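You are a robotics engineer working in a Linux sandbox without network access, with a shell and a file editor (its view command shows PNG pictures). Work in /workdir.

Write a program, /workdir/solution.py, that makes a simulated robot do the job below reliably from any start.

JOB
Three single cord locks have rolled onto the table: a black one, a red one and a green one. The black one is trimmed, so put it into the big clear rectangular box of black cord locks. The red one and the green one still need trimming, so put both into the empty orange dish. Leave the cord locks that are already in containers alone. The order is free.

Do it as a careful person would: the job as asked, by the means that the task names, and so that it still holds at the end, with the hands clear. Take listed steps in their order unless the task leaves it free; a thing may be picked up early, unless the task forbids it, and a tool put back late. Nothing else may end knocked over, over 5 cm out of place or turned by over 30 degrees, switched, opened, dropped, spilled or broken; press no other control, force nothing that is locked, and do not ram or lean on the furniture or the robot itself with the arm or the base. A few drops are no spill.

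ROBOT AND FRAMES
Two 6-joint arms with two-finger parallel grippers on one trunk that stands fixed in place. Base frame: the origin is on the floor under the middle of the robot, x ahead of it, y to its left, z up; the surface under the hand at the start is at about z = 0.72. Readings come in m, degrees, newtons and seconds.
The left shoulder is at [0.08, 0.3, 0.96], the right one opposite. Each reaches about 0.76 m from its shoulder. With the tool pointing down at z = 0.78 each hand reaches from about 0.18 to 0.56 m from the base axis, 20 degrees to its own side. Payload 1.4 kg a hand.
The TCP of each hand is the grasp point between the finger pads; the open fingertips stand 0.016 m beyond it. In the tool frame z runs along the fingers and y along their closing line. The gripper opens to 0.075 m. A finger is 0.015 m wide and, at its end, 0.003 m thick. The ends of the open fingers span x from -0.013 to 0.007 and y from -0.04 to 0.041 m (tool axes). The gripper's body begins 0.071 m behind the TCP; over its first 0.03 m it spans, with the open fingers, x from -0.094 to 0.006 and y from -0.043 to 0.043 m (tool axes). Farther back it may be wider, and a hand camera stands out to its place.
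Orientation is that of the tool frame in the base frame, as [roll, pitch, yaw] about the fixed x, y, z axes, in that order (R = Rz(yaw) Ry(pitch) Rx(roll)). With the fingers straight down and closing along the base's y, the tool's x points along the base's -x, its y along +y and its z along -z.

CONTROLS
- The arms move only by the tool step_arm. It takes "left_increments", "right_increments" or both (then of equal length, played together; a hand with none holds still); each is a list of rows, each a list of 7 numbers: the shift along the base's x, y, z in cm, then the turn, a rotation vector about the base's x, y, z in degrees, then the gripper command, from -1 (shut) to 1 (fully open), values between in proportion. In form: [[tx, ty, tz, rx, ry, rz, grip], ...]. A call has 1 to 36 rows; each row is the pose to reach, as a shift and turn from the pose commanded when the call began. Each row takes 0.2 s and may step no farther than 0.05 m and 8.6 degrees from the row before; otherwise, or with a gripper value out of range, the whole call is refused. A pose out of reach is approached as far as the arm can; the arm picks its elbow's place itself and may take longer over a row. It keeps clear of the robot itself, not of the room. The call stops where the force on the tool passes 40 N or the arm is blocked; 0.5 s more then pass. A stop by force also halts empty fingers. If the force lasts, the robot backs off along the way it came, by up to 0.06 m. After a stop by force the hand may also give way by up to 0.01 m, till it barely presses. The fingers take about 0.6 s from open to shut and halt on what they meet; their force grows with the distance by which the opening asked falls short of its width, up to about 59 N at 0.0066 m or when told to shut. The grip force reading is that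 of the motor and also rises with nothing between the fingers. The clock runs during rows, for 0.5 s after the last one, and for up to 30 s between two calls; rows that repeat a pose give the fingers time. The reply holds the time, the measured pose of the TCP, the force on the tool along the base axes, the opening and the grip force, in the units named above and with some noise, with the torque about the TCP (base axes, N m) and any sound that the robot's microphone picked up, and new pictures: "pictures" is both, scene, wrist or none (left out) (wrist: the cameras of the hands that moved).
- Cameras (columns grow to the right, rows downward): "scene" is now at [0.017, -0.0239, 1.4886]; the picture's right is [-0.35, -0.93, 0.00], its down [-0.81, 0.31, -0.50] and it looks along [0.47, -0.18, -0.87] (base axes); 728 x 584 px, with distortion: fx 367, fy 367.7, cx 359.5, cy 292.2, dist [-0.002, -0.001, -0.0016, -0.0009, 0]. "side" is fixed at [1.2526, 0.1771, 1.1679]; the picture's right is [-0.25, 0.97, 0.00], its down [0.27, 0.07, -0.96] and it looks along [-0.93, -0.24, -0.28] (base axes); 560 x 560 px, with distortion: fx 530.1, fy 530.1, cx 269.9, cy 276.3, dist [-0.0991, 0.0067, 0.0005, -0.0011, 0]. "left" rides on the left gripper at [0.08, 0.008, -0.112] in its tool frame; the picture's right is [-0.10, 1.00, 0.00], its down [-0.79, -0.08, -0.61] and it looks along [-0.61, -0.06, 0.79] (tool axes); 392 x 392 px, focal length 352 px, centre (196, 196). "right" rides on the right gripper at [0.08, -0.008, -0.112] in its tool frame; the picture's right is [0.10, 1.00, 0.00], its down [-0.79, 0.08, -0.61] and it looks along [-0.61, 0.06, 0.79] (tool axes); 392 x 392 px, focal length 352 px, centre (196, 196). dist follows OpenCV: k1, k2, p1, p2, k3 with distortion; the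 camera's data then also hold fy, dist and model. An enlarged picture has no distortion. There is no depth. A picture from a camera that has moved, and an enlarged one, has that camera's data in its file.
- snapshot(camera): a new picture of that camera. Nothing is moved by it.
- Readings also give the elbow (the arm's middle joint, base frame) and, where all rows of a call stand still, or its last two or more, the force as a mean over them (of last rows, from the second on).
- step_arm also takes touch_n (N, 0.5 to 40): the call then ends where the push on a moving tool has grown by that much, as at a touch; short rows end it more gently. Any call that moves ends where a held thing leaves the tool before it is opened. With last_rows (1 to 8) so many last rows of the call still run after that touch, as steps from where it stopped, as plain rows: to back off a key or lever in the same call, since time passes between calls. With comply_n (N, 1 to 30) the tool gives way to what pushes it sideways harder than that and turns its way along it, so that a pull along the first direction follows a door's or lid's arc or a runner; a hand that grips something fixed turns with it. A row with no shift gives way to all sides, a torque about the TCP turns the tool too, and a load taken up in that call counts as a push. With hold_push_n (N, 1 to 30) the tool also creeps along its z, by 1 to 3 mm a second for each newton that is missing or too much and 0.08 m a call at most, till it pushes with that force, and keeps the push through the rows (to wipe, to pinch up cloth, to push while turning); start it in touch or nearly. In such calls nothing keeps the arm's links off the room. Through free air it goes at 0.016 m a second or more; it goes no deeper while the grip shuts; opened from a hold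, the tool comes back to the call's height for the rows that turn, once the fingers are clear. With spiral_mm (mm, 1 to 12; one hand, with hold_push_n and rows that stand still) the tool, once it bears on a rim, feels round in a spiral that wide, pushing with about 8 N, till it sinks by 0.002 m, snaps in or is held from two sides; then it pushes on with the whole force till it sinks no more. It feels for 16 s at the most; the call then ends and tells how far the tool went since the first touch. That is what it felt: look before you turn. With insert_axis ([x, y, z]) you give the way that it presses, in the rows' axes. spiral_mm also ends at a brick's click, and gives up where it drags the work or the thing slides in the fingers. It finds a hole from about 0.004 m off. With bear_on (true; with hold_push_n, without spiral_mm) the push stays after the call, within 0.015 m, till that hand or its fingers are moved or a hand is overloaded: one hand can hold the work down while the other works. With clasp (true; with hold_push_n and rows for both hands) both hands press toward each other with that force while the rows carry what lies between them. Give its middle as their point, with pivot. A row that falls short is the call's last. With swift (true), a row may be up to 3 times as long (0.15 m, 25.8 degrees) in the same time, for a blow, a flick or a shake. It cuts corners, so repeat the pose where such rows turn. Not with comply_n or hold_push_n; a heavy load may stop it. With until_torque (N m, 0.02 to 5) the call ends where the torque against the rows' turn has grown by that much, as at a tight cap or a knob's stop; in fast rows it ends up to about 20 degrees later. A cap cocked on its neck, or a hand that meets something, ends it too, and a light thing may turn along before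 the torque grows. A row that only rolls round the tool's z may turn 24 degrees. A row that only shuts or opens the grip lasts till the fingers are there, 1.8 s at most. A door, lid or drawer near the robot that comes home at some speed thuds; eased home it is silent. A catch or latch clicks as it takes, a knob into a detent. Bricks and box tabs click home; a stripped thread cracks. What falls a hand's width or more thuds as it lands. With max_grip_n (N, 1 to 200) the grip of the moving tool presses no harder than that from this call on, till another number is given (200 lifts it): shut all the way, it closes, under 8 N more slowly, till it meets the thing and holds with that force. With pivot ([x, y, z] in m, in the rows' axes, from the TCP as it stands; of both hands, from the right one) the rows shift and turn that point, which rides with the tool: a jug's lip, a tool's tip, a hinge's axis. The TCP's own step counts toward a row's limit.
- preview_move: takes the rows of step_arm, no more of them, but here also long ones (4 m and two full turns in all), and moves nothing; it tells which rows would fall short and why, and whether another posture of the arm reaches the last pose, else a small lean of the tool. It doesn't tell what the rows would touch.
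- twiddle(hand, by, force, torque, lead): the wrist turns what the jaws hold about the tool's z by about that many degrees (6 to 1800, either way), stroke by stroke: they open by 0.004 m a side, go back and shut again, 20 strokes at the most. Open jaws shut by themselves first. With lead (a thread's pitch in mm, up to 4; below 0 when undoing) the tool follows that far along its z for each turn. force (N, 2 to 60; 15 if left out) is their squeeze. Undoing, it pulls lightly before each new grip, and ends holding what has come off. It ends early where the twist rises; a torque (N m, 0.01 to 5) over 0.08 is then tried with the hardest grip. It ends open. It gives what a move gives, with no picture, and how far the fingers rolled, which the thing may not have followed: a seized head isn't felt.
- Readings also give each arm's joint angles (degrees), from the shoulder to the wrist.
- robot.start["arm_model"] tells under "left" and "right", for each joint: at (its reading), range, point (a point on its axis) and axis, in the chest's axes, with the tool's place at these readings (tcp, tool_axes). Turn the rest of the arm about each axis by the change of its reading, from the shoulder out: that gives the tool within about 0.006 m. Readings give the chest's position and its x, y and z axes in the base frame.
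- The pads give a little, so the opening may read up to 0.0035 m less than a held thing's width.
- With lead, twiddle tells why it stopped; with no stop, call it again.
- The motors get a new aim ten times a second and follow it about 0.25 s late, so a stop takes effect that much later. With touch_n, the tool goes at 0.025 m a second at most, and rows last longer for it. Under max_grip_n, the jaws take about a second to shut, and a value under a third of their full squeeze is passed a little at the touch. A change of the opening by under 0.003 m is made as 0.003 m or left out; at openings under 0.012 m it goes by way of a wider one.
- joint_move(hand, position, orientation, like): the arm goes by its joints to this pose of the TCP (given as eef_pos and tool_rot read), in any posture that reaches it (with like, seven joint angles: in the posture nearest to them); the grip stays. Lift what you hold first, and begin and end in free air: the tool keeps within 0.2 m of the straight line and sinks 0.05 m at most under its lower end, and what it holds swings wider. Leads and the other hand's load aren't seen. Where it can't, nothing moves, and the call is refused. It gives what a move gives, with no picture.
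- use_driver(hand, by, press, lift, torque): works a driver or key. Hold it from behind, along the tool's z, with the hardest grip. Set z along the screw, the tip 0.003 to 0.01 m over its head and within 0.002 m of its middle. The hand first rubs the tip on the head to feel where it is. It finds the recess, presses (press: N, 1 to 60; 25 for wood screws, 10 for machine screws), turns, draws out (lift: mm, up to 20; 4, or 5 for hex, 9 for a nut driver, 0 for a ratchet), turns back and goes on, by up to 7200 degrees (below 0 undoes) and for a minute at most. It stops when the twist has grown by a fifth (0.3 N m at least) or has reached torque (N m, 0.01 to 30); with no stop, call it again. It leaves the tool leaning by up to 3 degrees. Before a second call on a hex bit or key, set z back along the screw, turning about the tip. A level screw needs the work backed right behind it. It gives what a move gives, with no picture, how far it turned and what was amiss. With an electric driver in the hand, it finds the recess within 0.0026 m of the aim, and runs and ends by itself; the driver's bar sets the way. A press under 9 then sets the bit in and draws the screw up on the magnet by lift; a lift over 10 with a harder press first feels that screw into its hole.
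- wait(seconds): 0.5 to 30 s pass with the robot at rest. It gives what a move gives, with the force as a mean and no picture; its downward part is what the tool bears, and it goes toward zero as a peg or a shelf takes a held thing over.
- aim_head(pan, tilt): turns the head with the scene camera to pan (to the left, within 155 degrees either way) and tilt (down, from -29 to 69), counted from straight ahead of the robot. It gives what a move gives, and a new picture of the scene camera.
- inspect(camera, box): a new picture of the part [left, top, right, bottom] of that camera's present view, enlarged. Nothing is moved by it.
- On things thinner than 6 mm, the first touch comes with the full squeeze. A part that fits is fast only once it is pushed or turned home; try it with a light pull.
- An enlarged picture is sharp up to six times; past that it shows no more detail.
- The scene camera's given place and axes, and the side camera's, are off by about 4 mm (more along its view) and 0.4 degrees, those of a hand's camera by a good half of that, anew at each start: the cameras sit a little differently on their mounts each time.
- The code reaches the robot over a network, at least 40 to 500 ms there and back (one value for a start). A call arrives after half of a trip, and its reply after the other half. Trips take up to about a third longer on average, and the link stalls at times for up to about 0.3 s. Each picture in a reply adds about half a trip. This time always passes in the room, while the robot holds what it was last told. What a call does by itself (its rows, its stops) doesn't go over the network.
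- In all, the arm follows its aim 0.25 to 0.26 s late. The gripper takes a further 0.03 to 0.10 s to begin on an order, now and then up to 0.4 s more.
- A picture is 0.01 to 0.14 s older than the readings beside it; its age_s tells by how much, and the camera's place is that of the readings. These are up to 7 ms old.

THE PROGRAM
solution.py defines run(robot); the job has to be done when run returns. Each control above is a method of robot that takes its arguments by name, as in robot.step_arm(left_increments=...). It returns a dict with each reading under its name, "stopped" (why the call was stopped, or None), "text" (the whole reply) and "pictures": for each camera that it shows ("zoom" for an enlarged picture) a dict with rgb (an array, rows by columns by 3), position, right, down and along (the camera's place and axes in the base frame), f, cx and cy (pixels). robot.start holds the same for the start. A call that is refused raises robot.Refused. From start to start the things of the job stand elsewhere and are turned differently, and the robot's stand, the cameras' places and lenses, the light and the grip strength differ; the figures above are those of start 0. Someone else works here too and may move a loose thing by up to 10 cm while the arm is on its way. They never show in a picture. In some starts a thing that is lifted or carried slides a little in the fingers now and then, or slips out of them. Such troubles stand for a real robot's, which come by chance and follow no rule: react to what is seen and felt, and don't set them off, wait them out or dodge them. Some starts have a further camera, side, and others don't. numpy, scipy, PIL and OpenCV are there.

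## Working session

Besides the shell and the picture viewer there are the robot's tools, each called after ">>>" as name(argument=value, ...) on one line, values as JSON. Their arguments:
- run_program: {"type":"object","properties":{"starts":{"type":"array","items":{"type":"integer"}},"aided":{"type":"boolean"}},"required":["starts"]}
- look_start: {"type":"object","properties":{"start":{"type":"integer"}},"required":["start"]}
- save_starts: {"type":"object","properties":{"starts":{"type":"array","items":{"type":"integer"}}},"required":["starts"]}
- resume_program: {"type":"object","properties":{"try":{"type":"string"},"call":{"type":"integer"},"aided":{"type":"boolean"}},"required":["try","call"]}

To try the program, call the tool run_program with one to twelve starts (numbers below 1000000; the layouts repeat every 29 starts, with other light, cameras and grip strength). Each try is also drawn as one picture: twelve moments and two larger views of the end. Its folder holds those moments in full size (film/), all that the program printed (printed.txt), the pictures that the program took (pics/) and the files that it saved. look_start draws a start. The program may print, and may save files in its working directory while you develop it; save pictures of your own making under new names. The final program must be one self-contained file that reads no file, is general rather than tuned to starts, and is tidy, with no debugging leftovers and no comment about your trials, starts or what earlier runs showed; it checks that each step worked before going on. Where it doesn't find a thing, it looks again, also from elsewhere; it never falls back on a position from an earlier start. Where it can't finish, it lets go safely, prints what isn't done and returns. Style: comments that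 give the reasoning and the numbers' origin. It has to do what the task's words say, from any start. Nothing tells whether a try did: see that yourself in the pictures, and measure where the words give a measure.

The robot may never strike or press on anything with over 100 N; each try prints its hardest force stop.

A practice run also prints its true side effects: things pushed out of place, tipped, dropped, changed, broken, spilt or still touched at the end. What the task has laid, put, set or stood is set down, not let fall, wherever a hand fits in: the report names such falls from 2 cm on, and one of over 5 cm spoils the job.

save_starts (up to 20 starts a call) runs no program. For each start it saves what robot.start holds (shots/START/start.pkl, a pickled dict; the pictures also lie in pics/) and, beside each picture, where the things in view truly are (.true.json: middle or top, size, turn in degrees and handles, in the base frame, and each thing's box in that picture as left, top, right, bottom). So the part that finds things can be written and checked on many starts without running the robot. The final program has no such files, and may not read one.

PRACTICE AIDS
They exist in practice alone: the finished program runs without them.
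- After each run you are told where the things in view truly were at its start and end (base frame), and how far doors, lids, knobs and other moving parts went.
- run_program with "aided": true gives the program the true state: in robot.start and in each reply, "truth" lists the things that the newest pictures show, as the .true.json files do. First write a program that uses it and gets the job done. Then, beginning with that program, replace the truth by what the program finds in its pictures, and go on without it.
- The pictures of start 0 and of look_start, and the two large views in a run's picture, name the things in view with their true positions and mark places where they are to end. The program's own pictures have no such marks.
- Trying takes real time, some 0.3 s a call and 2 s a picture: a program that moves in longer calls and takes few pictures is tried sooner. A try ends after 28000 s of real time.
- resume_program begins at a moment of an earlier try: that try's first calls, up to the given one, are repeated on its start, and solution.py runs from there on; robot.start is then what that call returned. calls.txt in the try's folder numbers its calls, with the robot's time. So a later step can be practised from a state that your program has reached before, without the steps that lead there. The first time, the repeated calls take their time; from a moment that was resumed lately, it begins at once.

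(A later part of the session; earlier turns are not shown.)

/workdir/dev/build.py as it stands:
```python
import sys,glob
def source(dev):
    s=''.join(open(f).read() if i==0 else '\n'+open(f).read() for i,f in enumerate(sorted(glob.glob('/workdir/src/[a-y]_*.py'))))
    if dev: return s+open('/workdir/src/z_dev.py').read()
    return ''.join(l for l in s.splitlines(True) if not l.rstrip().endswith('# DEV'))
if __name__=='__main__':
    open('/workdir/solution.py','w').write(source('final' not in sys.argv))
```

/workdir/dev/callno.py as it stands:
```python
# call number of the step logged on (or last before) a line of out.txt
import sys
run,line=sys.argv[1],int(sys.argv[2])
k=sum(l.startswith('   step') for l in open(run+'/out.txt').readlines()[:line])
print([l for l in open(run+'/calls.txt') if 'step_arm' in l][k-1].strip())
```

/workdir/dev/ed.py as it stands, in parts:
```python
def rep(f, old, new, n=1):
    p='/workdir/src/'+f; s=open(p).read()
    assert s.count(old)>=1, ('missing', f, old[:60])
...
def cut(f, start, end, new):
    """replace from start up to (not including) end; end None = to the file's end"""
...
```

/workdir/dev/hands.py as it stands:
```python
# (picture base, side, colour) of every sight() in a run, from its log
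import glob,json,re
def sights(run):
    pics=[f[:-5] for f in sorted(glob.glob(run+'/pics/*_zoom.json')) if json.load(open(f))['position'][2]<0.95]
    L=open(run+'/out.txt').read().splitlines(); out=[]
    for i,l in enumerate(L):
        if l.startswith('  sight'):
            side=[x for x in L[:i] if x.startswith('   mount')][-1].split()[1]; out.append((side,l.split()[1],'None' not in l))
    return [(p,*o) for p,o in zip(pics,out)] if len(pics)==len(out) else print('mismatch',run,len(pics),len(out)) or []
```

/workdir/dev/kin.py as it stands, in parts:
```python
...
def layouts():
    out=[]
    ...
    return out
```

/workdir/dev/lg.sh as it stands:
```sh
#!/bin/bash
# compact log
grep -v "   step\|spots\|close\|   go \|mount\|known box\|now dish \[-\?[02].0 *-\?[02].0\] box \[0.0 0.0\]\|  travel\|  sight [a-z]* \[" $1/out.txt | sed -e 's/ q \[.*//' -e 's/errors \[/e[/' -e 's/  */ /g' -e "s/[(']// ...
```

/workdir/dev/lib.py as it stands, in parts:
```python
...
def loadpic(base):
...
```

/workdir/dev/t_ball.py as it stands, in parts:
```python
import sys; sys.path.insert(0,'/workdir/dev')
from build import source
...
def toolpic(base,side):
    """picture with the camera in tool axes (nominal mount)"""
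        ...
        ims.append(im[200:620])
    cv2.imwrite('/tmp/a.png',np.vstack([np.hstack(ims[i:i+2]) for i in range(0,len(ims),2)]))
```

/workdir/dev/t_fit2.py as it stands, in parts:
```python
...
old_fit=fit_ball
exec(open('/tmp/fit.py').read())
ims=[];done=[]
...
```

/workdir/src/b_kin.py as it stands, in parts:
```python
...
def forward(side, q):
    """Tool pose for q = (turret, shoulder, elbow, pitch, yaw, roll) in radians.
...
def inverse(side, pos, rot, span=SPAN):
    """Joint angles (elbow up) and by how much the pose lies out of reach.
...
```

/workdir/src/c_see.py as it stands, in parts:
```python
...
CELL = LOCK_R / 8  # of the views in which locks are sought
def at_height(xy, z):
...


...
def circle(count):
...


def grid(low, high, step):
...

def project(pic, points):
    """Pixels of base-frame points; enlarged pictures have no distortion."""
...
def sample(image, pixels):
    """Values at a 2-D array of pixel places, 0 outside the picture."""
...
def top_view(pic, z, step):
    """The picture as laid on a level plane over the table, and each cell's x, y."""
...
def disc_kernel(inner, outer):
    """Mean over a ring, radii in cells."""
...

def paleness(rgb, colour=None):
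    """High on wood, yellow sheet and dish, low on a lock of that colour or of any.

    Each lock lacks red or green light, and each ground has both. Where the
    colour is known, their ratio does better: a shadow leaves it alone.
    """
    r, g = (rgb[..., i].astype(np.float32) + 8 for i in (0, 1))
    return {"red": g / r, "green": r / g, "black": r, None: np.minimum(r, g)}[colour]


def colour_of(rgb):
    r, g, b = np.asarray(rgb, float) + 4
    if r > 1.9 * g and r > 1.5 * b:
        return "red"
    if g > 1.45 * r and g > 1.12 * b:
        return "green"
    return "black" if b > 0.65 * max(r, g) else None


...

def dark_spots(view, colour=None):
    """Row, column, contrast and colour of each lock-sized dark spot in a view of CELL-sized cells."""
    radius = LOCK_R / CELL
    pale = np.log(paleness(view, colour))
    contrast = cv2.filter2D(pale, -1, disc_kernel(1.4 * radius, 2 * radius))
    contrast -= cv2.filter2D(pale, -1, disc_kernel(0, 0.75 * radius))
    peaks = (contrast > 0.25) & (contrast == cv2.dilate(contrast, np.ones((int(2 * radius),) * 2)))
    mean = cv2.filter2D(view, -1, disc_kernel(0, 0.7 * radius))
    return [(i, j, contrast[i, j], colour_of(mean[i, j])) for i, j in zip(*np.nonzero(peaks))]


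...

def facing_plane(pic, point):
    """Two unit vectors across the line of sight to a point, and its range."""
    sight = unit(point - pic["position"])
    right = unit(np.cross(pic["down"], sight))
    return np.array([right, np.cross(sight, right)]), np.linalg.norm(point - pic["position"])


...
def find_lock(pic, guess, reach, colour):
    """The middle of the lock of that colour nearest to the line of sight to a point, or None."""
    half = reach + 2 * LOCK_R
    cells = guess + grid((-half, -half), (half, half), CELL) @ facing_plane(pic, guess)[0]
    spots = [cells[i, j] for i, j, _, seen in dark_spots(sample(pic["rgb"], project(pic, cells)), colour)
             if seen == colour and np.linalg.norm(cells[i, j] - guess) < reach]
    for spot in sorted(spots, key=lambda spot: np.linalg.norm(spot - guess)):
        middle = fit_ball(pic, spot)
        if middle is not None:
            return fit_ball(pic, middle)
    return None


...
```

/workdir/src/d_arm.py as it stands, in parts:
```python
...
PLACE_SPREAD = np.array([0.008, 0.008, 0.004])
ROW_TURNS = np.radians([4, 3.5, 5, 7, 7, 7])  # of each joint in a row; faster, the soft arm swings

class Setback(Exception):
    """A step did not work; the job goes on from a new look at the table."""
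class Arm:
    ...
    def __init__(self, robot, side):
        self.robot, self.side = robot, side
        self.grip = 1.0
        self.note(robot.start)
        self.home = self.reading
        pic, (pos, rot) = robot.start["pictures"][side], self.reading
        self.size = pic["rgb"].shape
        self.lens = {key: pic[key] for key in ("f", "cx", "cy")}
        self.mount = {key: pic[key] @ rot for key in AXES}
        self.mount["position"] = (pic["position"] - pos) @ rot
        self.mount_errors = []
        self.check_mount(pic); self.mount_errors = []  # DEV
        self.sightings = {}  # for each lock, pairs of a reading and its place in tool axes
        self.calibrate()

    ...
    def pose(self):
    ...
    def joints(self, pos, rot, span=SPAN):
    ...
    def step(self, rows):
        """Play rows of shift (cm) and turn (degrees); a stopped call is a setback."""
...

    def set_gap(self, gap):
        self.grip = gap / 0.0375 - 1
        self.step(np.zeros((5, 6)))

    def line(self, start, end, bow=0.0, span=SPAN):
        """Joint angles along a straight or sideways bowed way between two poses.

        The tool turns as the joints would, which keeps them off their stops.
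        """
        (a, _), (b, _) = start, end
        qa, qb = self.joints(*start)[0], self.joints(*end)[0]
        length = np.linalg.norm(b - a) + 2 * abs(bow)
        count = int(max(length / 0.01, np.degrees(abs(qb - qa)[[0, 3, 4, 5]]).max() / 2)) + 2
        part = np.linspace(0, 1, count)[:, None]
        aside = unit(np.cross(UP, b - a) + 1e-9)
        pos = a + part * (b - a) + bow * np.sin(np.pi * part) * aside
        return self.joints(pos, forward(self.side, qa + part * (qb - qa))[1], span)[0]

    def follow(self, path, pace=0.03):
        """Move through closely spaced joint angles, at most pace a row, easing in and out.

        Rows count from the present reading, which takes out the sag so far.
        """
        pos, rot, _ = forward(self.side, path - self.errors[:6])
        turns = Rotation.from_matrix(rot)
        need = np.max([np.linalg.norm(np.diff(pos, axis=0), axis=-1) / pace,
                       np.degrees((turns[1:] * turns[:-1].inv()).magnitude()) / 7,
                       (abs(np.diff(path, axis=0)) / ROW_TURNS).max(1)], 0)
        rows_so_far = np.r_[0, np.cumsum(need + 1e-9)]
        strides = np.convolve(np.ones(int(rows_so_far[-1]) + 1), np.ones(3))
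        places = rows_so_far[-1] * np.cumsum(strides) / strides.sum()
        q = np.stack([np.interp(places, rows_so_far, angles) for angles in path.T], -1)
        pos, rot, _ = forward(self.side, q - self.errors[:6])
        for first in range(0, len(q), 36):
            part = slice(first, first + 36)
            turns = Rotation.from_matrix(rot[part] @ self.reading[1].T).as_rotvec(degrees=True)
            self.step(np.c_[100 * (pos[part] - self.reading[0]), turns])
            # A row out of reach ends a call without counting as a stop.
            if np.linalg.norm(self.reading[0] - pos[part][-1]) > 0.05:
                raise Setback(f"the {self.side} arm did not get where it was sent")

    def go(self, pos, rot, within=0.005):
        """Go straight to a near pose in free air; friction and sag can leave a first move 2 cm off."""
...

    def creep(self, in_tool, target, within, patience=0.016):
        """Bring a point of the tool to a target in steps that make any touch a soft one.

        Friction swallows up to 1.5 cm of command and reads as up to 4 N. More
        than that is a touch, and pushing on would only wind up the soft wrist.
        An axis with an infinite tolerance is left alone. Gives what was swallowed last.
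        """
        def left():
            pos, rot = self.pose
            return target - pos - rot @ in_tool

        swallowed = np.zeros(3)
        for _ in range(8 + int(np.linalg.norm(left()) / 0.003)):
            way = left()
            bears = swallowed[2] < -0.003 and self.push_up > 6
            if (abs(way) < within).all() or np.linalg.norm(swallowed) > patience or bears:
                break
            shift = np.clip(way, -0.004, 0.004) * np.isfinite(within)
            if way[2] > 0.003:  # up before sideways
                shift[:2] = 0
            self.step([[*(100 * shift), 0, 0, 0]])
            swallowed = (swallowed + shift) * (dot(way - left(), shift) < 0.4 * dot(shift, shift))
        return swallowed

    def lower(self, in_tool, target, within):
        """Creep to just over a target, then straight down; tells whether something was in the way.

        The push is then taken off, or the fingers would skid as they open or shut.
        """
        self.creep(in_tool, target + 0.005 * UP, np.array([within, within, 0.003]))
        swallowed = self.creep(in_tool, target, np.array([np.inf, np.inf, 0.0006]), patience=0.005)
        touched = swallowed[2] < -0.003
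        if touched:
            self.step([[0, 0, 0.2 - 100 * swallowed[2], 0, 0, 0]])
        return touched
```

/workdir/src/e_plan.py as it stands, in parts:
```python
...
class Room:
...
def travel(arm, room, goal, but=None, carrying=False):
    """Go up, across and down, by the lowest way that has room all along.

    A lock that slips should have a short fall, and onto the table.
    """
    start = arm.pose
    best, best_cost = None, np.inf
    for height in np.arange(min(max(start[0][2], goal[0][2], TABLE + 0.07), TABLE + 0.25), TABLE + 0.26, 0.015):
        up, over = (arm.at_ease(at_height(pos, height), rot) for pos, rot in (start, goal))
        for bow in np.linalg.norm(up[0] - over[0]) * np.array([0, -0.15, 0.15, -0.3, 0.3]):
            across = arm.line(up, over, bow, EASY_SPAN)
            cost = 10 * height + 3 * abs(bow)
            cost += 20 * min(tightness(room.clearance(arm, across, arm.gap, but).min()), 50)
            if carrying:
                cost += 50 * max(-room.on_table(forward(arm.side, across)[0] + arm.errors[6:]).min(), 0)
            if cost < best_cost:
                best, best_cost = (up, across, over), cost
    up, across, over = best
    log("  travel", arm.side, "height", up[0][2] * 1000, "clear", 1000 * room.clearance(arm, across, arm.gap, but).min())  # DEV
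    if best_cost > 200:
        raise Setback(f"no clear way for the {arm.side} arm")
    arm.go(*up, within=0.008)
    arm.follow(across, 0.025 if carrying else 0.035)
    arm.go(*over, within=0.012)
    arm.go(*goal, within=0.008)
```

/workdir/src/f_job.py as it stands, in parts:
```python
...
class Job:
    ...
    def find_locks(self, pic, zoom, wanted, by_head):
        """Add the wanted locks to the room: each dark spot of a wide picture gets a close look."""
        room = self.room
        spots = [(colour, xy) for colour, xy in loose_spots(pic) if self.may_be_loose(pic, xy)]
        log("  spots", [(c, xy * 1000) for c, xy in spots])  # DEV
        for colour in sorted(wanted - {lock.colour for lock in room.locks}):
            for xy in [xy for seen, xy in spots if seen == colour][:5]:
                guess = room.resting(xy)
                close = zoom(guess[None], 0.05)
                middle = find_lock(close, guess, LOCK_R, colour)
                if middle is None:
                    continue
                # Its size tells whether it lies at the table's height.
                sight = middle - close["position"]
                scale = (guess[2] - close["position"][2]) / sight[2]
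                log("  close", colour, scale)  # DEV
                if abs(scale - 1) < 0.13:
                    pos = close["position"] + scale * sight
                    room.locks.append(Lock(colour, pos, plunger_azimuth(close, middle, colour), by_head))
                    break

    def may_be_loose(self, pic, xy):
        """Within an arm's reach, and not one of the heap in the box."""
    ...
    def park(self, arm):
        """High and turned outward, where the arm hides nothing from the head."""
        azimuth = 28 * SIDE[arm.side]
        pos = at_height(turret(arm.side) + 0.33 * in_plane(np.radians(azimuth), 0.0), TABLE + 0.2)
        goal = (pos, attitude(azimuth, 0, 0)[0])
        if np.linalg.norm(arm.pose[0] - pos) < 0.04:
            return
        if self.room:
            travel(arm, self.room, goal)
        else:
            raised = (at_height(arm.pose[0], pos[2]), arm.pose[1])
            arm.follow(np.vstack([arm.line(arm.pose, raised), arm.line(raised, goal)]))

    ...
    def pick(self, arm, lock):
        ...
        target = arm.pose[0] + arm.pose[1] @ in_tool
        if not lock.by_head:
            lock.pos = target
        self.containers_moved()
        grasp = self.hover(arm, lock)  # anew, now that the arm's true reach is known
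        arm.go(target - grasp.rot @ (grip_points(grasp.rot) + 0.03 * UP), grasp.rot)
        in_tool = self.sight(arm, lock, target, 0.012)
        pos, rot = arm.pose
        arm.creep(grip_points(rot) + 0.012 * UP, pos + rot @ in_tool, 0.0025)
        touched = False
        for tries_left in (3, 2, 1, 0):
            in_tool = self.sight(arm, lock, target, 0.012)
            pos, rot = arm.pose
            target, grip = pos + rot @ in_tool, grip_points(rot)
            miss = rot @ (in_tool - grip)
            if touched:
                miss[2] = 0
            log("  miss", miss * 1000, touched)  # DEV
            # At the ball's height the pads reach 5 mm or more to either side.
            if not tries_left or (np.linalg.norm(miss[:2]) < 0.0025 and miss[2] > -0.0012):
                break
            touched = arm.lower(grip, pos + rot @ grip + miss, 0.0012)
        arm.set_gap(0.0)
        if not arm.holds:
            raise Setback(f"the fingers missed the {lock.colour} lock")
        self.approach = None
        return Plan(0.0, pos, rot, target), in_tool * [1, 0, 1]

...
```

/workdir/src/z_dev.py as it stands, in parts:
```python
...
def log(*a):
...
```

```bash
cd /workdir && python3 - <<'E'
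import sys; sys.path.insert(0,'/workdir/dev')
from ed import *
rep('d_arm.py','''ROW_TURNS =''','''# A joint that reverses stands still for this much of its command, held by
# friction. These are the least amounts: more would make it overshoot.
PLAY = np.radians([0.5, 1.2, 0.2, 0.1, 0.1, 0.1])
ROW_TURNS =''')
rep('d_arm.py','''        self.grip = 1.0
''','''        self.grip = 1.0
        self.lead = np.zeros(6)  # of the command over each joint, within its play
''')
cut('d_arm.py','    def set_gap','    def line','''    def set_gap(self, gap):
        self.grip = gap / 0.0375 - 1
        self.step(np.zeros((5, 6)))

    def drive(self, path):
        """Play a row for each set of true joint angles, leading them by their play.

        Rows count from the present reading, which takes out the sag so far.
        """
        path = np.vstack([inverse(self.side, *self.reading)[0], path - self.errors[:6]])
        leads = [self.lead]
        for change in np.diff(path, axis=0):
            leads.append(np.clip(leads[-1] + PLAY * change / np.radians(0.08), -PLAY / 2, PLAY / 2))
        self.lead = leads[-1]
        pos, rot, _ = forward(self.side, path + leads)
        self.step(np.c_[100 * (pos[1:] - pos[0]), Rotation.from_matrix(rot[1:] @ rot[0].T).as_rotvec(degrees=True)])
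        log("   step joints", self.side, len(path) - 1, *np.degrees([path[-1] - path[0], leads[-1] - leads[0], inverse(self.side, *self.reading)[0] - path[0], leads[-1]]).round(2).tolist())  # DEV

''')
cut('d_arm.py','    def follow','    def go(','''    def follow(self, path, pace):
        """Move through closely spaced joint angles, at most pace a row, easing in and out."""
        pos, rot, _ = forward(self.side, path)
        turns = Rotation.from_matrix(rot)
        need = np.max([np.linalg.norm(np.diff(pos, axis=0), axis=-1) / pace,
                       np.degrees((turns[1:] * turns[:-1].inv()).magnitude()) / 6,
                       (abs(np.diff(path, axis=0)) / ROW_TURNS).max(1)], 0)
        rows_so_far = np.r_[0, np.cumsum(need + 1e-9)]
        strides = np.convolve(np.ones(int(rows_so_far[-1]) + 1), np.ones(3))
        places = rows_so_far[-1] * np.cumsum(strides) / strides.sum()
        q = np.stack([np.interp(places, rows_so_far, angles) for angles in path.T], -1)
        for part in np.array_split(q, len(q) // 36 + 1):
            self.drive(part)
            # A row out of reach ends a call without counting as a stop.
            if np.linalg.norm(self.pose[0] - self.errors[6:] - forward(self.side, part[-1])[0]) > 0.05:
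                raise Setback(f"the {self.side} arm did not get where it was sent")

''')
cut('d_arm.py','    def creep(self',None,'''    def creep(self, in_tool, target, within, patience):
        """Bring a point of the tool to a target in steps that make any touch a soft one.

        Each joint is steered to its own angle, since they stick one by one.
        Gives up once so much command has had no effect, and returns that amount:
        pushing on against a thing would only wind up the soft wrist.
        """
        def left():
            pos, rot = self.pose
            return target - pos - rot @ in_tool

        rot = self.pose[1]
        goal = self.joints(target - rot @ in_tool, rot)[0]
        swallowed = 0.0
        for _ in range(8 + int(np.linalg.norm(left()) / 0.003)):
            way = left()
            if (abs(way) < within).all() or swallowed > patience or (swallowed > 0.003 and self.push_up > 7):
                break
            now, length = self.joints(*self.pose)[0], np.linalg.norm(way)
            stride = min(length, 0.005)
            self.drive((now + (goal - now) * stride / length)[None])
            swallowed = swallowed + stride if length - np.linalg.norm(left()) < 0.4 * stride else 0.0
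        return swallowed

    def lower(self, in_tool, target, within):
        """Creep to just over a target, then straight down; tells whether something was in the way.

        The push is then taken off, or the fingers would skid as they open or shut.
        """
        self.creep(in_tool, target + 0.005 * UP, np.array([within, within, 0.003]), 0.016)
        pos, rot = self.pose
        below = at_height(pos + rot @ in_tool, target[2])
        swallowed = self.creep(in_tool, below, np.array([np.inf, np.inf, 0.0007]), 0.006)
        if swallowed > 0.003:
            self.step([[0, 0, 100 * swallowed, 0, 0, 0]])
        return swallowed > 0.003
''')
rep('f_job.py','pos + rot @ in_tool, 0.0025)','pos + rot @ in_tool, 0.003, 0.016)')
cut('f_job.py','            if touched:\n','        arm.set_gap(0.0)','''            log("  miss", miss * 1000, touched)  # DEV
            # At the ball's height the pads reach 5 mm or more to either side.
            if np.linalg.norm(miss[:2]) < 0.0025 and miss[2] > (-0.003 if touched else -0.0012):
                break
            if not tries_left:
                if np.linalg.norm(miss) > 0.0045:  # the pads' edges would flip it away
                    raise Setback(f"the fingers do not get round the {lock.colour} lock")
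                break
            touched = arm.lower(grip, target, 0.0012)
''')
rep('f_job.py','arm.line(raised, goal)]))','arm.line(raised, goal)]), 0.025)')
rep('e_plan.py','0.025 if carrying else 0.035','0.025 if carrying else 0.03')
# colour-wise spots
cut('c_see.py','def paleness','def colour_of','''def paleness(rgb, colour):
    """High on wood, yellow sheet and dish, low on a lock of that colour; a ratio ignores shadows."""
    r, g = (rgb[..., i].astype(np.float32) + 8 for i in (0, 1))
    return {"red": g / r, "green": r / g, "black": r}[colour]


''')
cut('c_see.py','def dark_spots','def facing_plane','''def spots_of(view, colour):
    """Row, column and contrast of each lock-sized spot of a colour in a view of CELL-sized cells."""
    radius = LOCK_R / CELL
    pale = np.log(paleness(view, colour))
    contrast = cv2.filter2D(pale, -1, disc_kernel(1.4 * radius, 2 * radius))
    contrast -= cv2.filter2D(pale, -1, disc_kernel(0, 0.75 * radius))
    peaks = (contrast > 0.25) & (contrast == cv2.dilate(contrast, np.ones((int(2 * radius),) * 2)))
    mean = cv2.filter2D(view, -1, disc_kernel(0, 0.7 * radius))
    return [(i, j, contrast[i, j]) for i, j in zip(*np.nonzero(peaks)) if colour_of(mean[i, j]) == colour]


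def loose_spots(pic, colour):
    """The x, y of what may be a single lock of a colour on the table, the most distinct first."""
    view, cells = top_view(pic, TABLE + LOCK_MID, CELL)
    spots = []
    for i, j, contrast in spots_of(view, colour):
        core, ground = (sample(view, (np.array([j, i]) + 0.5 + share * LOCK_R / CELL * circle(24))[None])[0]
                        for share in (0.5, 1.75))
        # The plunger, a neighbour or the table's edge may darken part of the
        # ground round it. A blue ground is another container, not the table or the dish.
        paler = paleness(ground, colour) > 1.3 * paleness(core, colour).mean()
        bare = np.mean(paler & (ground[:, 2] < 1.3 * ground[:, 0]))
        if bare > 0.55:
            spots.append((bare * contrast, cells[i, j]))
    return [xy for _, xy in sorted(spots, key=lambda spot: -spot[0])]


''')
rep('c_see.py','''    spots = [cells[i, j] for i, j, _, seen in dark_spots(sample(pic["rgb"], project(pic, cells)), colour)
             if seen == colour and np.linalg.norm(cells[i, j] - guess) < reach]''','''    spots = [cells[i, j] for i, j, _ in spots_of(sample(pic["rgb"], project(pic, cells)), colour)
             if np.linalg.norm(cells[i, j] - guess) < reach]''')
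cut('f_job.py','        spots = [(colour, xy) for','                guess = room.resting','''        for colour in sorted(wanted - {lock.colour for lock in room.locks}):
            spots = [xy for xy in loose_spots(pic, colour) if self.may_be_loose(pic, xy)]
            log("  spots", colour, [xy * 1000 for xy in spots])  # DEV
            for xy in spots[:5]:
''')
E
sed -i "s/startswith('   step')/startswith('   step') and not l.startswith('   step joints')/" dev/callno.py
python3 dev/build.py
cat > dev/t_spots.py <<'E'
import sys,glob,json; sys.path.insert(0,'/workdir/dev')
from t_ball import *
from kin import layouts
L=layouts()
for run in sorted(glob.glob('/workdir/runs/0*')):
    st=int(run.split('start')[1]); l=L[st%29]
    fs=[f for f in sorted(glob.glob(run+'/pics/*_zoom.json')) if json.load(open(f))['position'][2]>1.3 and json.load(open(f))['f']<900]
    if not fs or (len(sys.argv)>1 and run.split('/')[-1]<sys.argv[1]): continue
    p=loadpic(fs[0][:-5]); out=[]
    j=Job.__new__(Job); y=np.radians(l['box']['yaw'])
    j.room=Room(None,Box(np.array(l['box']['centre'][:2]),np.array([[np.cos(y),np.sin(y)],[-np.sin(y),np.cos(y)]])),[])
    for c,t in zip(('black','red','green'),l['locks']):
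        s=[xy for xy in loose_spots(p,c) if j.may_be_loose(p,xy)]
        out.append(([i for i,xy in enumerate(s) if np.linalg.norm(xy-t['centre'][:2])<0.022],len(s)))
    print(run[-12:],out)
E
python3 dev/t_spots.py
```

```text
/006_start10 [([0], 24), ([0], 6), ([0], 1)]
/006_start39 [([0], 25), ([0], 12), ([0], 1)]
s/009_start5 [([0], 53), ([0], 16), ([0], 1)]
s/010_start2 [([0], 43), ([0], 15), ([0], 1)]
/010_start22 [([0], 37), ([0], 16), ([0], 1)]
s/010_start5 [([0], 54), ([0], 14), ([0], 1)]
s/011_start5 [([0], 52), ([0], 16), ([0], 1)]
s/012_start5 [([0], 53), ([0], 16), ([0], 1)]
s/015_start5 [([], 40), ([0], 17), ([], 1)]
s/017_start5 [([0], 50), ([0], 16), ([0], 1)]
s/018_start0 [([0], 42), ([0], 18), ([0], 2)]
s/018_start1 [([0], 46), ([0], 13), ([0], 1)]
/018_start21 [([0], 38), ([0], 15), ([0], 1)]
s/018_start9 [([0], 52), ([0], 15), ([0], 1)]
s/019_start0 [([0], 43), ([0], 18), ([0], 2)]
s/019_start1 [([0], 46), ([0], 15), ([0], 1)]
/019_start14 [([0], 37), ([0], 14), ([0], 2)]
/019_start28 [([0], 34), ([0], 13), ([0], 1)]
```

>>> run_program(starts=[1,17,18,27], aided=true)

```text
start 1: the program ran to its end; ended at 209 s after 157 calls; force stops 0; side effects: dish is still touched; picture: runs/021_start1/film.png
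truly, at the start (base frame, m): cord lock middle [0.658, 0.189, 0.726], turned -170.0 degrees; storage box middle [0.74, -0.105, 0.788], turned -174.0 degrees; cord lock middle [0.569, 0.212, 0.726], turned -62.0 degrees; plastic dish middle [0.381, -0.083, 0.739], turned -7.0 degrees; cord lock middle [0.459, 0.152, 0.726], turned -134.0 degrees; green cord lock plunger middle [0.454, 0.147, 0.726], slid to -0.0 (shut 0.0, open 0.003); black cord lock plunger middle [0.651, 0.188, 0.726], slid to -0.0 (shut 0.0, open 0.003); power lead middle [0.451, 0.311, 0.547]; power bank plug middle [0.377, 0.356, 0.548], turned 136.0 degrees; record key middle [0.512, 0.317, 0.561], slid to -0.0 (shut 0.0, open 0.001); carrying loop middle [0.44, 0.35, 0.535]; kitchen scale middle [0.595, -0.565, 0.729], turned -90.0 degrees; recorder fan middle [0.54, 0.334, 0.553], turned to 0.0 degrees (shut 0.0, open 360.0); kitchen scale tare button middle [0.509, -0.62, 0.739], slid to -0.0 (shut 0.0, open 0.002); recorder plug middle [0.543, 0.29, 0.55], turned 156.0 degrees; power bank middle [0.424, 0.421, 0.54], turned 136.0 degrees
truly, at the end (base frame, m): cord lock middle [0.658, 0.189, 0.726], turned -170.0 degrees; storage box middle [0.74, -0.105, 0.788], turned -174.0 degrees; cord lock middle [0.393, -0.061, 0.73], turned -152.0 degrees; plastic dish middle [0.381, -0.083, 0.739], turned -7.0 degrees; cord lock middle [0.365, -0.095, 0.731], turned -141.0 degrees; green cord lock plunger middle [0.359, -0.099, 0.73], slid to -0.0 (shut 0.0, open 0.003); kitchen scale tare button middle [0.509, -0.62, 0.739], slid to -0.0 (shut 0.0, open 0.002); kitchen scale middle [0.595, -0.565, 0.729], turned -90.0 degrees; black cord lock plunger middle [0.651, 0.188, 0.726], slid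 to -0.0 (shut 0.0, open 0.003); sanding block middle [0.55, -0.715, 0.735], turned -178.0 degrees; power lead middle [0.451, 0.311, 0.547]; recorder plug middle [0.543, 0.29, 0.55], turned 156.0 degrees; rubber stamp middle [0.525, -0.795, 0.759], turned -180.0 degrees; record key middle [0.512, 0.317, 0.561], slid to -0.0 (shut 0.0, open 0.001)
truly, parts that move: green cord lock plunger slides from 0 (shut) to 3 (open) mm: -0 at the start, -0 to -0 on the way, -0 at the end; black cord lock plunger slides from 0 (shut) to 3 (open) mm: -0 at the start, -0 to -0 on the way, -0 at the end; record key slides from 0 (shut) to 1 (open) mm: -0 at the start, -0 to -0 on the way, -0 at the end; recorder fan turns from 0 (shut) to 360 (open) degrees: 0 at the start, 0 to 0 on the way, 0 at the end; kitchen scale tare button slides from 0 (shut) to 2 (open) mm: -0 at the start, -0 to -0 on the way, -0 at the end; red cord lock plunger slides from 0 (shut) to 3 (open) mm: -0 at the start, -0 to -0 on the way, -0 at the end
: the fingers missed the green lock
Setback: row 1 steps farther than a row can; nothing moved
Setback: row 1 steps farther than a row can; nothing moved
Setback: row 1 steps farther than a row can; nothing moved
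Setback: row 1 steps farther than a row can; nothing moved
Setback: row 1 steps farther than a row can; nothing moved
Not done: the black and the red cord lock could not be put in place.

start 17: the program ran to its end; ended at 188 s after 146 calls; force stops 0; side effects: none; picture: runs/021_start17/film.png
truly, at the start (base frame, m): cord lock middle [0.559, 0.136, 0.726], turned -1.0 degrees; storage box middle [0.662, -0.064, 0.788], turned -177.0 degrees; cord lock middle [0.505, 0.176, 0.726], turned 114.0 degrees; plastic dish middle [0.367, 0.162, 0.739], turned 179.0 degrees; cord lock middle [0.616, 0.21, 0.726], turned -27.0 degrees; black cord lock plunger middle [0.566, 0.136, 0.726], slid to -0.0 (shut 0.0, open 0.003); green cord lock plunger middle [0.622, 0.207, 0.726], slid to -0.0 (shut 0.0, open 0.003); power lead middle [0.451, 0.311, 0.547]; power bank plug middle [0.377, 0.356, 0.548], turned 136.0 degrees; record key middle [0.512, 0.317, 0.561], slid to -0.0 (shut 0.0, open 0.001); carrying loop middle [0.44, 0.35, 0.535]; kitchen scale middle [0.595, -0.565, 0.729], turned -90.0 degrees; recorder fan middle [0.54, 0.334, 0.553], turned to 0.0 degrees (shut 0.0, open 360.0); kitchen scale tare button middle [0.509, -0.62, 0.739], slid to -0.0 (shut 0.0, open 0.002); recorder plug middle [0.543, 0.29, 0.55], turned 156.0 degrees; power bank middle [0.424, 0.421, 0.54], turned 136.0 degrees
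truly, at the end (base frame, m): cord lock middle [0.669, -0.025, 0.765], turned -161.0 degrees; storage box middle [0.662, -0.064, 0.788], turned -177.0 degrees; cord lock middle [0.349, 0.174, 0.73], turned 63.0 degrees; plastic dish middle [0.368, 0.162, 0.739], turned 179.0 degrees; cord lock middle [0.384, 0.141, 0.73], turned -48.0 degrees; kitchen scale tare button middle [0.509, -0.62, 0.739], slid to -0.0 (shut 0.0, open 0.002); red cord lock plunger middle [0.352, 0.181, 0.73], slid to -0.0 (shut 0.0, open 0.003); kitchen scale middle [0.595, -0.565, 0.729], turned -90.0 degrees; green cord lock plunger middle [0.389, 0.136, 0.73], slid to -0.0 (shut 0.0, open 0.003); sanding block middle [0.55, -0.715, 0.735], turned -178.0 degrees; power bank plug middle [0.377, 0.356, 0.548], turned 136.0 degrees; power bank middle [0.424, 0.421, 0.54], turned 136.0 degrees; carrying loop middle [0.44, 0.35, 0.535]; power lead middle [0.451, 0.311, 0.547]; record key middle [0.512, 0.317, 0.561], slid to -0.0 (shut 0.0, open 0.001); rubber stamp middle [0.525, -0.795, 0.759], turned -180.0 degrees
truly, parts that move: black cord lock plunger slides from 0 (shut) to 3 (open) mm: -0 at the start, -0 to -0 on the way, -0 at the end; green cord lock plunger slides from 0 (shut) to 3 (open) mm: -0 at the start, -0 to -0 on the way, -0 at the end; record key slides from 0 (shut) to 1 (open) mm: -0 at the start, -0 to -0 on the way, -0 at the end; recorder fan turns from 0 (shut) to 360 (open) degrees: 0 at the start, 0 to 0 on the way, 0 at the end; kitchen scale tare button slides from 0 (shut) to 2 (open) mm: -0 at the start, -0 to -0 on the way, -0 at the end; red cord lock plunger slides from 0 (shut) to 3 (open) mm: -0 at the start, -0 to 2.6 on the way, -0 at the end
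Done: the black cord lock is in the box, the red and the green one are in the dish.

start 18: the program ran to its end; ended at 459 s after 336 calls; force stops 1, the hardest at 40 N; side effects: none; picture: runs/021_start18/film.png
truly, at the start (base frame, m): cord lock middle [0.681, 0.288, 0.726], turned 86.0 degrees; storage box middle [0.721, -0.026, 0.788], turned 174.0 degrees; cord lock middle [0.469, 0.262, 0.726], turned 92.0 degrees; plastic dish middle [0.33, 0.116, 0.739], turned -179.0 degrees; cord lock middle [0.609, 0.183, 0.726], turned 58.0 degrees; red cord lock plunger middle [0.469, 0.269, 0.726], slid to -0.0 (shut 0.0, open 0.003); green cord lock plunger middle [0.613, 0.189, 0.726], slid to -0.0 (shut 0.0, open 0.003); black cord lock plunger middle [0.681, 0.295, 0.726], slid to -0.0 (shut 0.0, open 0.003); kitchen scale tare button middle [0.509, -0.57, 0.739], slid to -0.0 (shut 0.0, open 0.002); kitchen scale middle [0.595, -0.515, 0.729], turned -90.0 degrees; power lead middle [0.451, 0.361, 0.547]; record key middle [0.512, 0.367, 0.561], slid to -0.0 (shut 0.0, open 0.001); power bank plug middle [0.377, 0.406, 0.548], turned 136.0 degrees; carrying loop middle [0.44, 0.4, 0.535]; recorder plug middle [0.543, 0.34, 0.55], turned 156.0 degrees; recorder fan middle [0.54, 0.384, 0.553], turned to 0.0 degrees (shut 0.0, open 360.0)
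truly, at the end (base frame, m): cord lock middle [0.7, -0.014, 0.766], turned -113.0 degrees; storage box middle [0.721, -0.026, 0.788], turned 174.0 degrees; cord lock middle [0.329, 0.095, 0.73], turned 72.0 degrees; plastic dish middle [0.33, 0.116, 0.739], turned -179.0 degrees; cord lock middle [0.33, 0.142, 0.73], turned 65.0 degrees; kitchen scale tare button middle [0.509, -0.57, 0.739], slid to -0.0 (shut 0.0, open 0.002); kitchen scale middle [0.595, -0.515, 0.729], turned -90.0 degrees; green cord lock plunger middle [0.333, 0.149, 0.73], slid to -0.0 (shut 0.0, open 0.003); sanding block middle [0.55, -0.665, 0.735], turned -178.0 degrees; power bank plug middle [0.377, 0.406, 0.548], turned 136.0 degrees; power bank middle [0.424, 0.471, 0.54], turned 136.0 degrees; rubber stamp middle [0.525, -0.745, 0.759], turned -180.0 degrees; red cord lock plunger middle [0.331, 0.102, 0.73], slid to -0.0 (shut 0.0, open 0.003); power lead middle [0.451, 0.361, 0.547]; carrying loop middle [0.44, 0.4, 0.535]; record key middle [0.512, 0.367, 0.561], slid to -0.0 (shut 0.0, open 0.001)
truly, parts that move: red cord lock plunger slides from 0 (shut) to 3 (open) mm: -0 at the start, -0 to -0 on the way, -0 at the end; green cord lock plunger slides from 0 (shut) to 3 (open) mm: -0 at the start, -0 to -0 on the way, -0 at the end; black cord lock plunger slides from 0 (shut) to 3 (open) mm: -0 at the start, -0 to -0 on the way, -0 at the end; kitchen scale tare button slides from 0 (shut) to 2 (open) mm: -0 at the start, -0 to -0 on the way, -0 at the end; record key slides from 0 (shut) to 1 (open) mm: -0 at the start, -0 to -0 on the way, -0 at the end; recorder fan turns from 0 (shut) to 360 (open) degrees: 0 at the start, 0 to 0 on the way, 0 at the end; power bank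 key slides from 0 (shut) to 1 (open) mm: -0 at the start, -0 to -0 on the way, -0 at the end
Setback: the left arm stopped: stopped in row 1 (left hand): the force on the tool passed its limit at 40 N (the readings are from after the stop); the commanded pose is now the measured one
Setback: the fingers do not get round the black lock
Setback: the fingers do not get round the black lock
Done: the black cord lock is in the box, the red and the green one are in the dish.

start 27: the program ran to its end; ended at 269 s after 201 calls; force stops 0; side effects: none; picture: runs/021_start27/film.png
truly, at the start (base frame, m): cord lock middle [0.595, 0.191, 0.726], turned -27.0 degrees; storage box middle [0.715, -0.027, 0.788], turned -101.0 degrees; cord lock middle [0.534, 0.227, 0.726], turned -79.0 degrees; plastic dish middle [0.371, 0.16, 0.739], turned 82.0 degrees; cord lock middle [0.694, 0.217, 0.726], turned -12.0 degrees; red cord lock plunger middle [0.535, 0.22, 0.726], slid to -0.0 (shut 0.0, open 0.003); black cord lock plunger middle [0.601, 0.188, 0.726], slid to -0.0 (shut 0.0, open 0.003); kitchen scale tare button middle [0.559, -0.57, 0.739], slid to -0.0 (shut 0.0, open 0.002); green cord lock plunger middle [0.701, 0.216, 0.726], slid to -0.0 (shut 0.0, open 0.003); power bank plug middle [0.427, 0.406, 0.548], turned 136.0 degrees; power bank key middle [0.419, 0.444, 0.561], slid to -0.0 (shut 0.0, open 0.001); power lead middle [0.501, 0.361, 0.547]; kitchen scale middle [0.645, -0.515, 0.729], turned -90.0 degrees; record key middle [0.562, 0.367, 0.561], slid to -0.0 (shut 0.0, open 0.001); carrying loop middle [0.49, 0.4, 0.535]; recorder plug middle [0.593, 0.34, 0.55], turned 156.0 degrees
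truly, at the end (base frame, m): cord lock middle [0.691, -0.128, 0.753], turned 118.0 degrees; storage box middle [0.715, -0.027, 0.788], turned -101.0 degrees; cord lock middle [0.366, 0.139, 0.73], turned -98.0 degrees; plastic dish middle [0.371, 0.16, 0.739], turned 82.0 degrees; cord lock middle [0.364, 0.183, 0.73], turned -95.0 degrees; kitchen scale tare button middle [0.559, -0.57, 0.739], slid to -0.0 (shut 0.0, open 0.002); green cord lock plunger middle [0.363, 0.176, 0.73], slid to -0.0 (shut 0.0, open 0.003); kitchen scale middle [0.645, -0.515, 0.729], turned -90.0 degrees; red cord lock plunger middle [0.365, 0.131, 0.73], slid to -0.0 (shut 0.0, open 0.003); power bank key middle [0.419, 0.444, 0.561], slid to -0.0 (shut 0.0, open 0.001); sanding block middle [0.6, -0.665, 0.735], turned -178.0 degrees; power bank plug middle [0.427, 0.406, 0.548], turned 136.0 degrees; power bank middle [0.474, 0.471, 0.54], turned 136.0 degrees; rubber stamp middle [0.575, -0.745, 0.759], turned -180.0 degrees; power lead middle [0.501, 0.361, 0.547]; carrying loop middle [0.49, 0.4, 0.535]
truly, parts that move: red cord lock plunger slides from 0 (shut) to 3 (open) mm: -0 at the start, -0 to -0 on the way, -0 at the end; black cord lock plunger slides from 0 (shut) to 3 (open) mm: -0 at the start, -0 to -0 on the way, -0 at the end; kitchen scale tare button slides from 0 (shut) to 2 (open) mm: -0 at the start, -0 to -0 on the way, -0 at the end; green cord lock plunger slides from 0 (shut) to 3 (open) mm: -0 at the start, -0 to -0 on the way, -0 at the end; power bank key slides from 0 (shut) to 1 (open) mm: -0 at the start, -0 to -0 on the way, -0 at the end; record key slides from 0 (shut) to 1 (open) mm: -0 at the start, -0 to -0 on the way, -0 at the end; recorder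 fan turns from 0 (shut) to 360 (open) degrees: 0 at the start, 0 to 0 on the way, 0 at the end
Done: the black cord lock is in the box, the red and the green one are in the dish.
```

```bash
cd /workdir && cat > dev/ctx.sh <<'E'
#!/bin/bash
# context before the k-th match: run pattern lines [k]
n=$(grep -n "$2" runs/$1/out.txt | sed -n "${4:-1}p" | cut -d: -f1)
head -$n runs/$1/out.txt | grep -v "mount\|known\|now dish\|spots\|close" | tail -$3 | sed 's/errors.*//;s/  */ /g;s/, / /g;s/step joints [a-z]* /   J/;s/step [a-z]* //' | cut -c1-${5:-150}
E
chmod +x dev/ctx.sh; dev/ctx.sh 021_start1 "row 1 steps" 7 1 200; echo; dev/ctx.sh 021_start1 "missed" 18; echo; dev/ctx.sh 021_start18 "Setback: the left arm" 22
```

```text
    J1 [0.1 -0.32 -0.55 1.03 0.0 0.05] [0.35 0.0 0.0 0.0 0.0 0.0] [0.24 -0.52 -0.15 0.17 0.09 0.08] [0.25 -0.6 -0.1 0.05 -0.05 0.05]
 1 [394.5 -56.5 743.7] gap 0.0144 10.9 F [0.1 0.0 1.3] el 60.6 
    J1 [-0.0 -0.51 -0.19 0.7 0.0 0.0] [-0.0 0.0 0.0 0.0 0.0 0.0] [0.0 -0.7 0.02 0.58 -0.0 0.03] [0.25 -0.6 -0.1 0.05 -0.05 0.05]
 down by [-0.6 2.6 -0.1]
 5 [395.7 -57.7 742.5] gap 0.0244 0.1 F [0.2 -2.1 1.5] el 60.8 
 travel left height 919.9999999999995 clear 145.5803409708737
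Setback: row 1 steps farther than a row can; nothing moved

 1 [448.0 165.9 761.1] gap 0.03 0.1 F [-6.3 -8.4 1.6] el 54.6 
    J1 [0.03 -1.46 2.23 -0.73 0.02 0.04] [0.22 0.0 0.0 0.0 0.0 0.05] [0.05 -1.64 2.53 -0.89 0.19 -0.12] [-0.03 -0.6 0.1 -0.05 0.05 -0.0]
 1 [448.4 166.6 755.9] gap 0.03 0.0 F [-5.8 -6.4 1.3] el 53.6 
    J1 [0.0 -0.59 -0.01 0.6 0.0 0.0] [0.0 0.0 -0.03 0.1 0.0 0.0] [0.01 -1.11 1.13 -0.32 0.01 0.02] [-0.03 -0.6 0.07 0.05 0.05 -0.0]
 sight green [-3.4 -1.5 1.8]
 in tool [4.3 0.2 9.7] grip [ 1.6 0.0 13.1] 
 miss [-3.0 -2.8 1.5] False
 1 [445.0 165.3 755.4] gap 0.03 0.0 F [2.7 3.3 -1.6] el 54.8 
    J1 [0.04 1.29 -1.6 0.31 -0.02 0.03] [0.24 1.2 -0.17 0.0 -0.02 0.04] [0.06 0.67 -1.39 0.36 0.27 -0.05] [0.21 0.6 -0.1 0.05 0.03 0.04]
 1 [446.1 163.8 760.3] gap 0.03 0.1 F [0.4 -1.4 -0.7] el 55.2 
    J1 [0.0 0.92 -0.76 0.08 -0.21 0.07] [0.01 0.0 0.0 0.0 -0.08 0.01] [-0.15 0.75 -0.39 -0.27 -0.08 -0.04] [0.22 0.6 -0.1 0.05 -0.05 0.05]
 1 [444.1 164.7 757.9] gap 0.03 0.1 F [-6.9 -8.9 0.5] el 55.5 
    J1 [0.0 -0.33 -0.01 0.34 -0.0 0.0] [0.0 -1.2 0.0 0.0 0.0 0.0] [0.24 -0.07 -0.43 0.49 -0.18 0.12] [0.22 -0.6 -0.1 0.05 -0.05 0.05]
 sight green [-0.8 0.7 0.0]
 in tool [ 1.6 0.0 13.7] grip [ 1.5 0.0 13.0] 
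 miss [ 0.2 0.2 -0.7] False
 5 [444.8 163.8 758.4] gap 0.0 28.5 F [-2.1 -1.8 0.7] el 55.5 
Setback: the fingers missed the green lock

    J1 [-0.37 -2.11 4.17 -1.65 0.27 -0.49] [0.0 0.0 0.0 0.0 0.0 0.0] [-0.32 -1.84 5.15 -1.61 0.16 -0.4] [-0.25 -0.6 0.1 -0.05 0.05 -0.05]
 1 [686.8 292.7 756.9] gap 0.0304 0.1 F [-13.8 -1.5 2.5] el 29.1 
    J1 [-0.08 -0.43 0.1 -0.25 0.1 -0.12] [0.0 0.0 0.0 0.0 0.0 0.0] [-0.05 -0.74 0.93 -1.03 0.14 0.07] [-0.25 -0.6 0.1 -0.05 0.05 -0.05]
 1 [681.4 291.1 743.9] gap 0.0304 0.2 F [-10.5 -1.0 3.1] el 29.6 
    J1 [-0.1 -0.12 -0.69 0.5 0.05 -0.29] [0.0 0.0 -0.2 0.1 0.0 0.0] [-0.14 -1.27 0.18 -0.37 0.2 -0.37] [-0.25 -0.6 -0.1 0.05 0.05 -0.05]
 1 [683.6 291.7 745.9] gap 0.0304 0.0 F [12.6 1.5 -2.6] el 29.0 
    J1 [0.02 0.64 -0.5 0.49 -0.08 0.04] [0.11 1.2 0.0 0.0 -0.1 0.05] [0.05 0.06 0.13 0.37 -0.05 0.06] [-0.14 0.6 -0.1 0.05 -0.05 -0.0]
 1 [683.6 291.4 749.6] gap 0.0304 0.0 F [-2.9 0.0 0.7] el 30.4 
    J1 [-0.01 0.85 -0.81 0.41 -0.08 0.01] [-0.07 0.0 0.0 0.0 0.0 0.01] [-0.03 0.97 -1.21 0.46 0.02 -0.08] [-0.21 0.6 -0.1 0.05 -0.05 0.01]
 1 [684.4 291.4 751.3] gap 0.0304 0.2 F [-4.0 -0.2 -1.4] el 31.2 
    J1 [0.01 0.11 0.18 0.06 -0.11 0.09] [0.09 0.0 0.2 0.0 0.0 0.04] [-0.0 0.6 -0.98 0.79 0.01 -0.11] [-0.12 0.6 0.1 0.05 -0.05 0.05]
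 1 [685.9 291.9 750.5] gap 0.0304 0.1 F [-13.4 -1.1 1.7] el 31.0 
    J1 [-0.0 -0.45 -0.04 0.49 0.0 -0.0] [-0.0 -1.2 -0.09 0.0 0.0 -0.0] [0.02 -0.36 0.44 0.19 -0.01 0.29] [-0.12 -0.6 0.01 0.05 -0.05 0.05]
 1 [685.8 290.5 747.8] gap 0.0304 0.1 F [7.9 2.4 -0.6] el 30.3 
    J1 [-0.02 -0.09 -0.48 0.3 0.01 -0.29] [-0.13 0.0 -0.11 0.0 0.01 -0.1] [-0.12 -0.57 0.57 -0.08 0.0 -0.33] [-0.25 -0.6 -0.1 0.05 -0.04 -0.05]
 sight black [ 2.2 -3.6 0.2]
 in tool [-0.1 0.5 14.9] grip [ 2.3 0.0 12.8] 
 miss [ 2.3 -2.3 0.1] False
 1 [690.3 289.3 756.2] gap 0.0304 0.1 F [-13.7 -0.5 3.0] el 28.0 
    J1 [-0.21 -1.24 3.48 -2.11 0.09 -0.22] [0.0 0.0 0.2 -0.1 0.09 0.0] [-0.08 -0.97 3.7 -1.84 -0.1 0.0] [-0.25 -0.6 0.1 -0.05 0.05 -0.05]
 1 [680.3 288.9 740.2] gap 0.0304 0.0 F [9.4 2.3 -2.2] el 28.1 stopped in row 1 (left hand: the force on the tool passed its limit at 40 N (the readin
Setback: the left arm stopped: stopped in row 1 (left hand): the force on the tool passed its limit at 40 N (the readings are from after the stop); th
```

```bash
cd /workdir && cat > dev/t_fit.py <<'E'
import sys,os; sys.path.insert(0,'/workdir/dev')
from t_ball import *
from hands import sights
if os.path.exists('/tmp/fit.py') and os.environ.get('ALT'): exec(open('/tmp/fit.py').read())
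ims=[]
for a in sys.argv[1:]:
    run,lo,hi=(a.split(':')+['0','99'])[:3]
    for base,side,col,ok in sights('/workdir/runs/'+run)[int(lo):int(hi)]:
        p=loadpic(base); _,R,pos=toolpic(base,side)
        b=None
        for z,reach in ((0.022,0.025),(0.09,0.05)):
            if b is None and (z>0.05 or p['f']>700): b=find_lock(p,pos+R@[0,0,z],reach,col)
        if b is None: print(base,'none'); continue
        pl,d=facing_plane(p,b); im=sample(p['rgb'],project(p,b+grid((-1.7,-1.7),(1.7,1.7),1/44).transpose(1,0,2)@pl*LOCK_R))
        im=np.clip((im/255)**0.7*290,0,255).astype(np.uint8)[...,::-1].copy()
        for q in circle(24)*44+74.8: cv2.circle(im,(int(round(q[0])),int(round(q[1]))),1,(255,0,255),-1)
        cv2.putText(im,base[-8:-5]+' z%.1f'%(b[2]*1000),(2,12),0,0.45,(255,255,255)); ims.append(im)
ims+=[0*ims[0]]*(-len(ims)%10)
cv2.imwrite('/tmp/a.png',np.vstack([np.hstack(ims[i:i+10]) for i in range(0,len(ims),10)]))
E
python3 dev/t_fit.py 021_start1:0:10 019_start1:0:10; dev/lg.sh runs/021_start1 | sed 's/grip.* e\[/e[/' | head -24 | grep "in tool\|Setback"; grep mount runs/021_start1/out.txt | head -12 | sed 's/  */ /g;s/mount//' | tr '\n' ';'
```

```text
 in tool [-19.1 22.1 77.3] e[-0.1 -0.3 -1.0 -4.6 -0.1 0.0] [26.0 -3.8 0.1] resid [-0.1 0.3 0.1]
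 in tool [-2.4 0.3 41.4] e[ 0.0 -0.3 -0.7 -4.8 -1.2 0.7] [23.7 -1.8 -1.1] resid [-0.2 -0.4 0.6]
 in tool [ 0.1 -2.0 26.9] e[ 0.2 -0.7 -0.9 -4.0 -3.3 1.6] [18.4 0.9 1.9] resid [ 1.4 -0.5 0.4]
 in tool [4.2 0.7 8.9] e[ 0.3 -1.0 -1.0 -3.5 -4.2 1.2] [16.5 3.6 4.1] resid [-1.3 -2.1 2.3]
 in tool [ 1.0 1.1 15.1] e[ 0.2 -1.1 -0.9 -3.5 -3.5 1.0] [17.8 2.7 4.2] resid [-2.5 -0.2 1.3]
 in tool [-2.8 0.7 18.9] e[ 0.1 -1.1 -0.9 -3.4 -3.1 1.2] [18.0 1.1 4.2] resid [ 1.3 3.0 -0.8]
Setback: the fingers do not get round the green lock
 in tool [ 3.6 -3.6 86.3] e[ 0.1 -1.1 -0.9 -3.4 -3.2 1.1] [18.0 1.0 4.4] resid [-0.3 0.5 -0.1]
 in tool [-0.1 -0.3 41.2] e[ 0.3 -1.4 -1.3 -2.9 -4.3 0.1] [15.8 4.3 7.8] resid [ 1.2 -1.1 -0.1]
 in tool [ 1.0 0.3 27.0] e[ 0.3 -1.5 -1.4 -2.6 -4.6 0.0] [15.1 4.9 9.0] resid [ 1.5 0.0 -0.4]
 in tool [4.3 0.2 9.7] e[ 0.3 -1.5 -1.4 -2.7 -4.2 0.0] [15.8 4.4 8.6] resid [-1.5 -1.5 1.2]
  left None;  right [-3.3 0.1 1.1];  right [-2.6 0.0 -0.4];  right [-2.3 0.0 -1.0];  right [-2.3 0.0 -1.0];  right [-2.4 -0.1 -1.0];  right [-2.4 -0.1 -1.0];  right [-2.4 -0.1 -1.0];  right [-2.3 0.0 -0.8];  right [-2.3 0.0 -1.0];  right [-2.3 0.0 -1.0];  right [-2.4 -0.1 -0.9];
```

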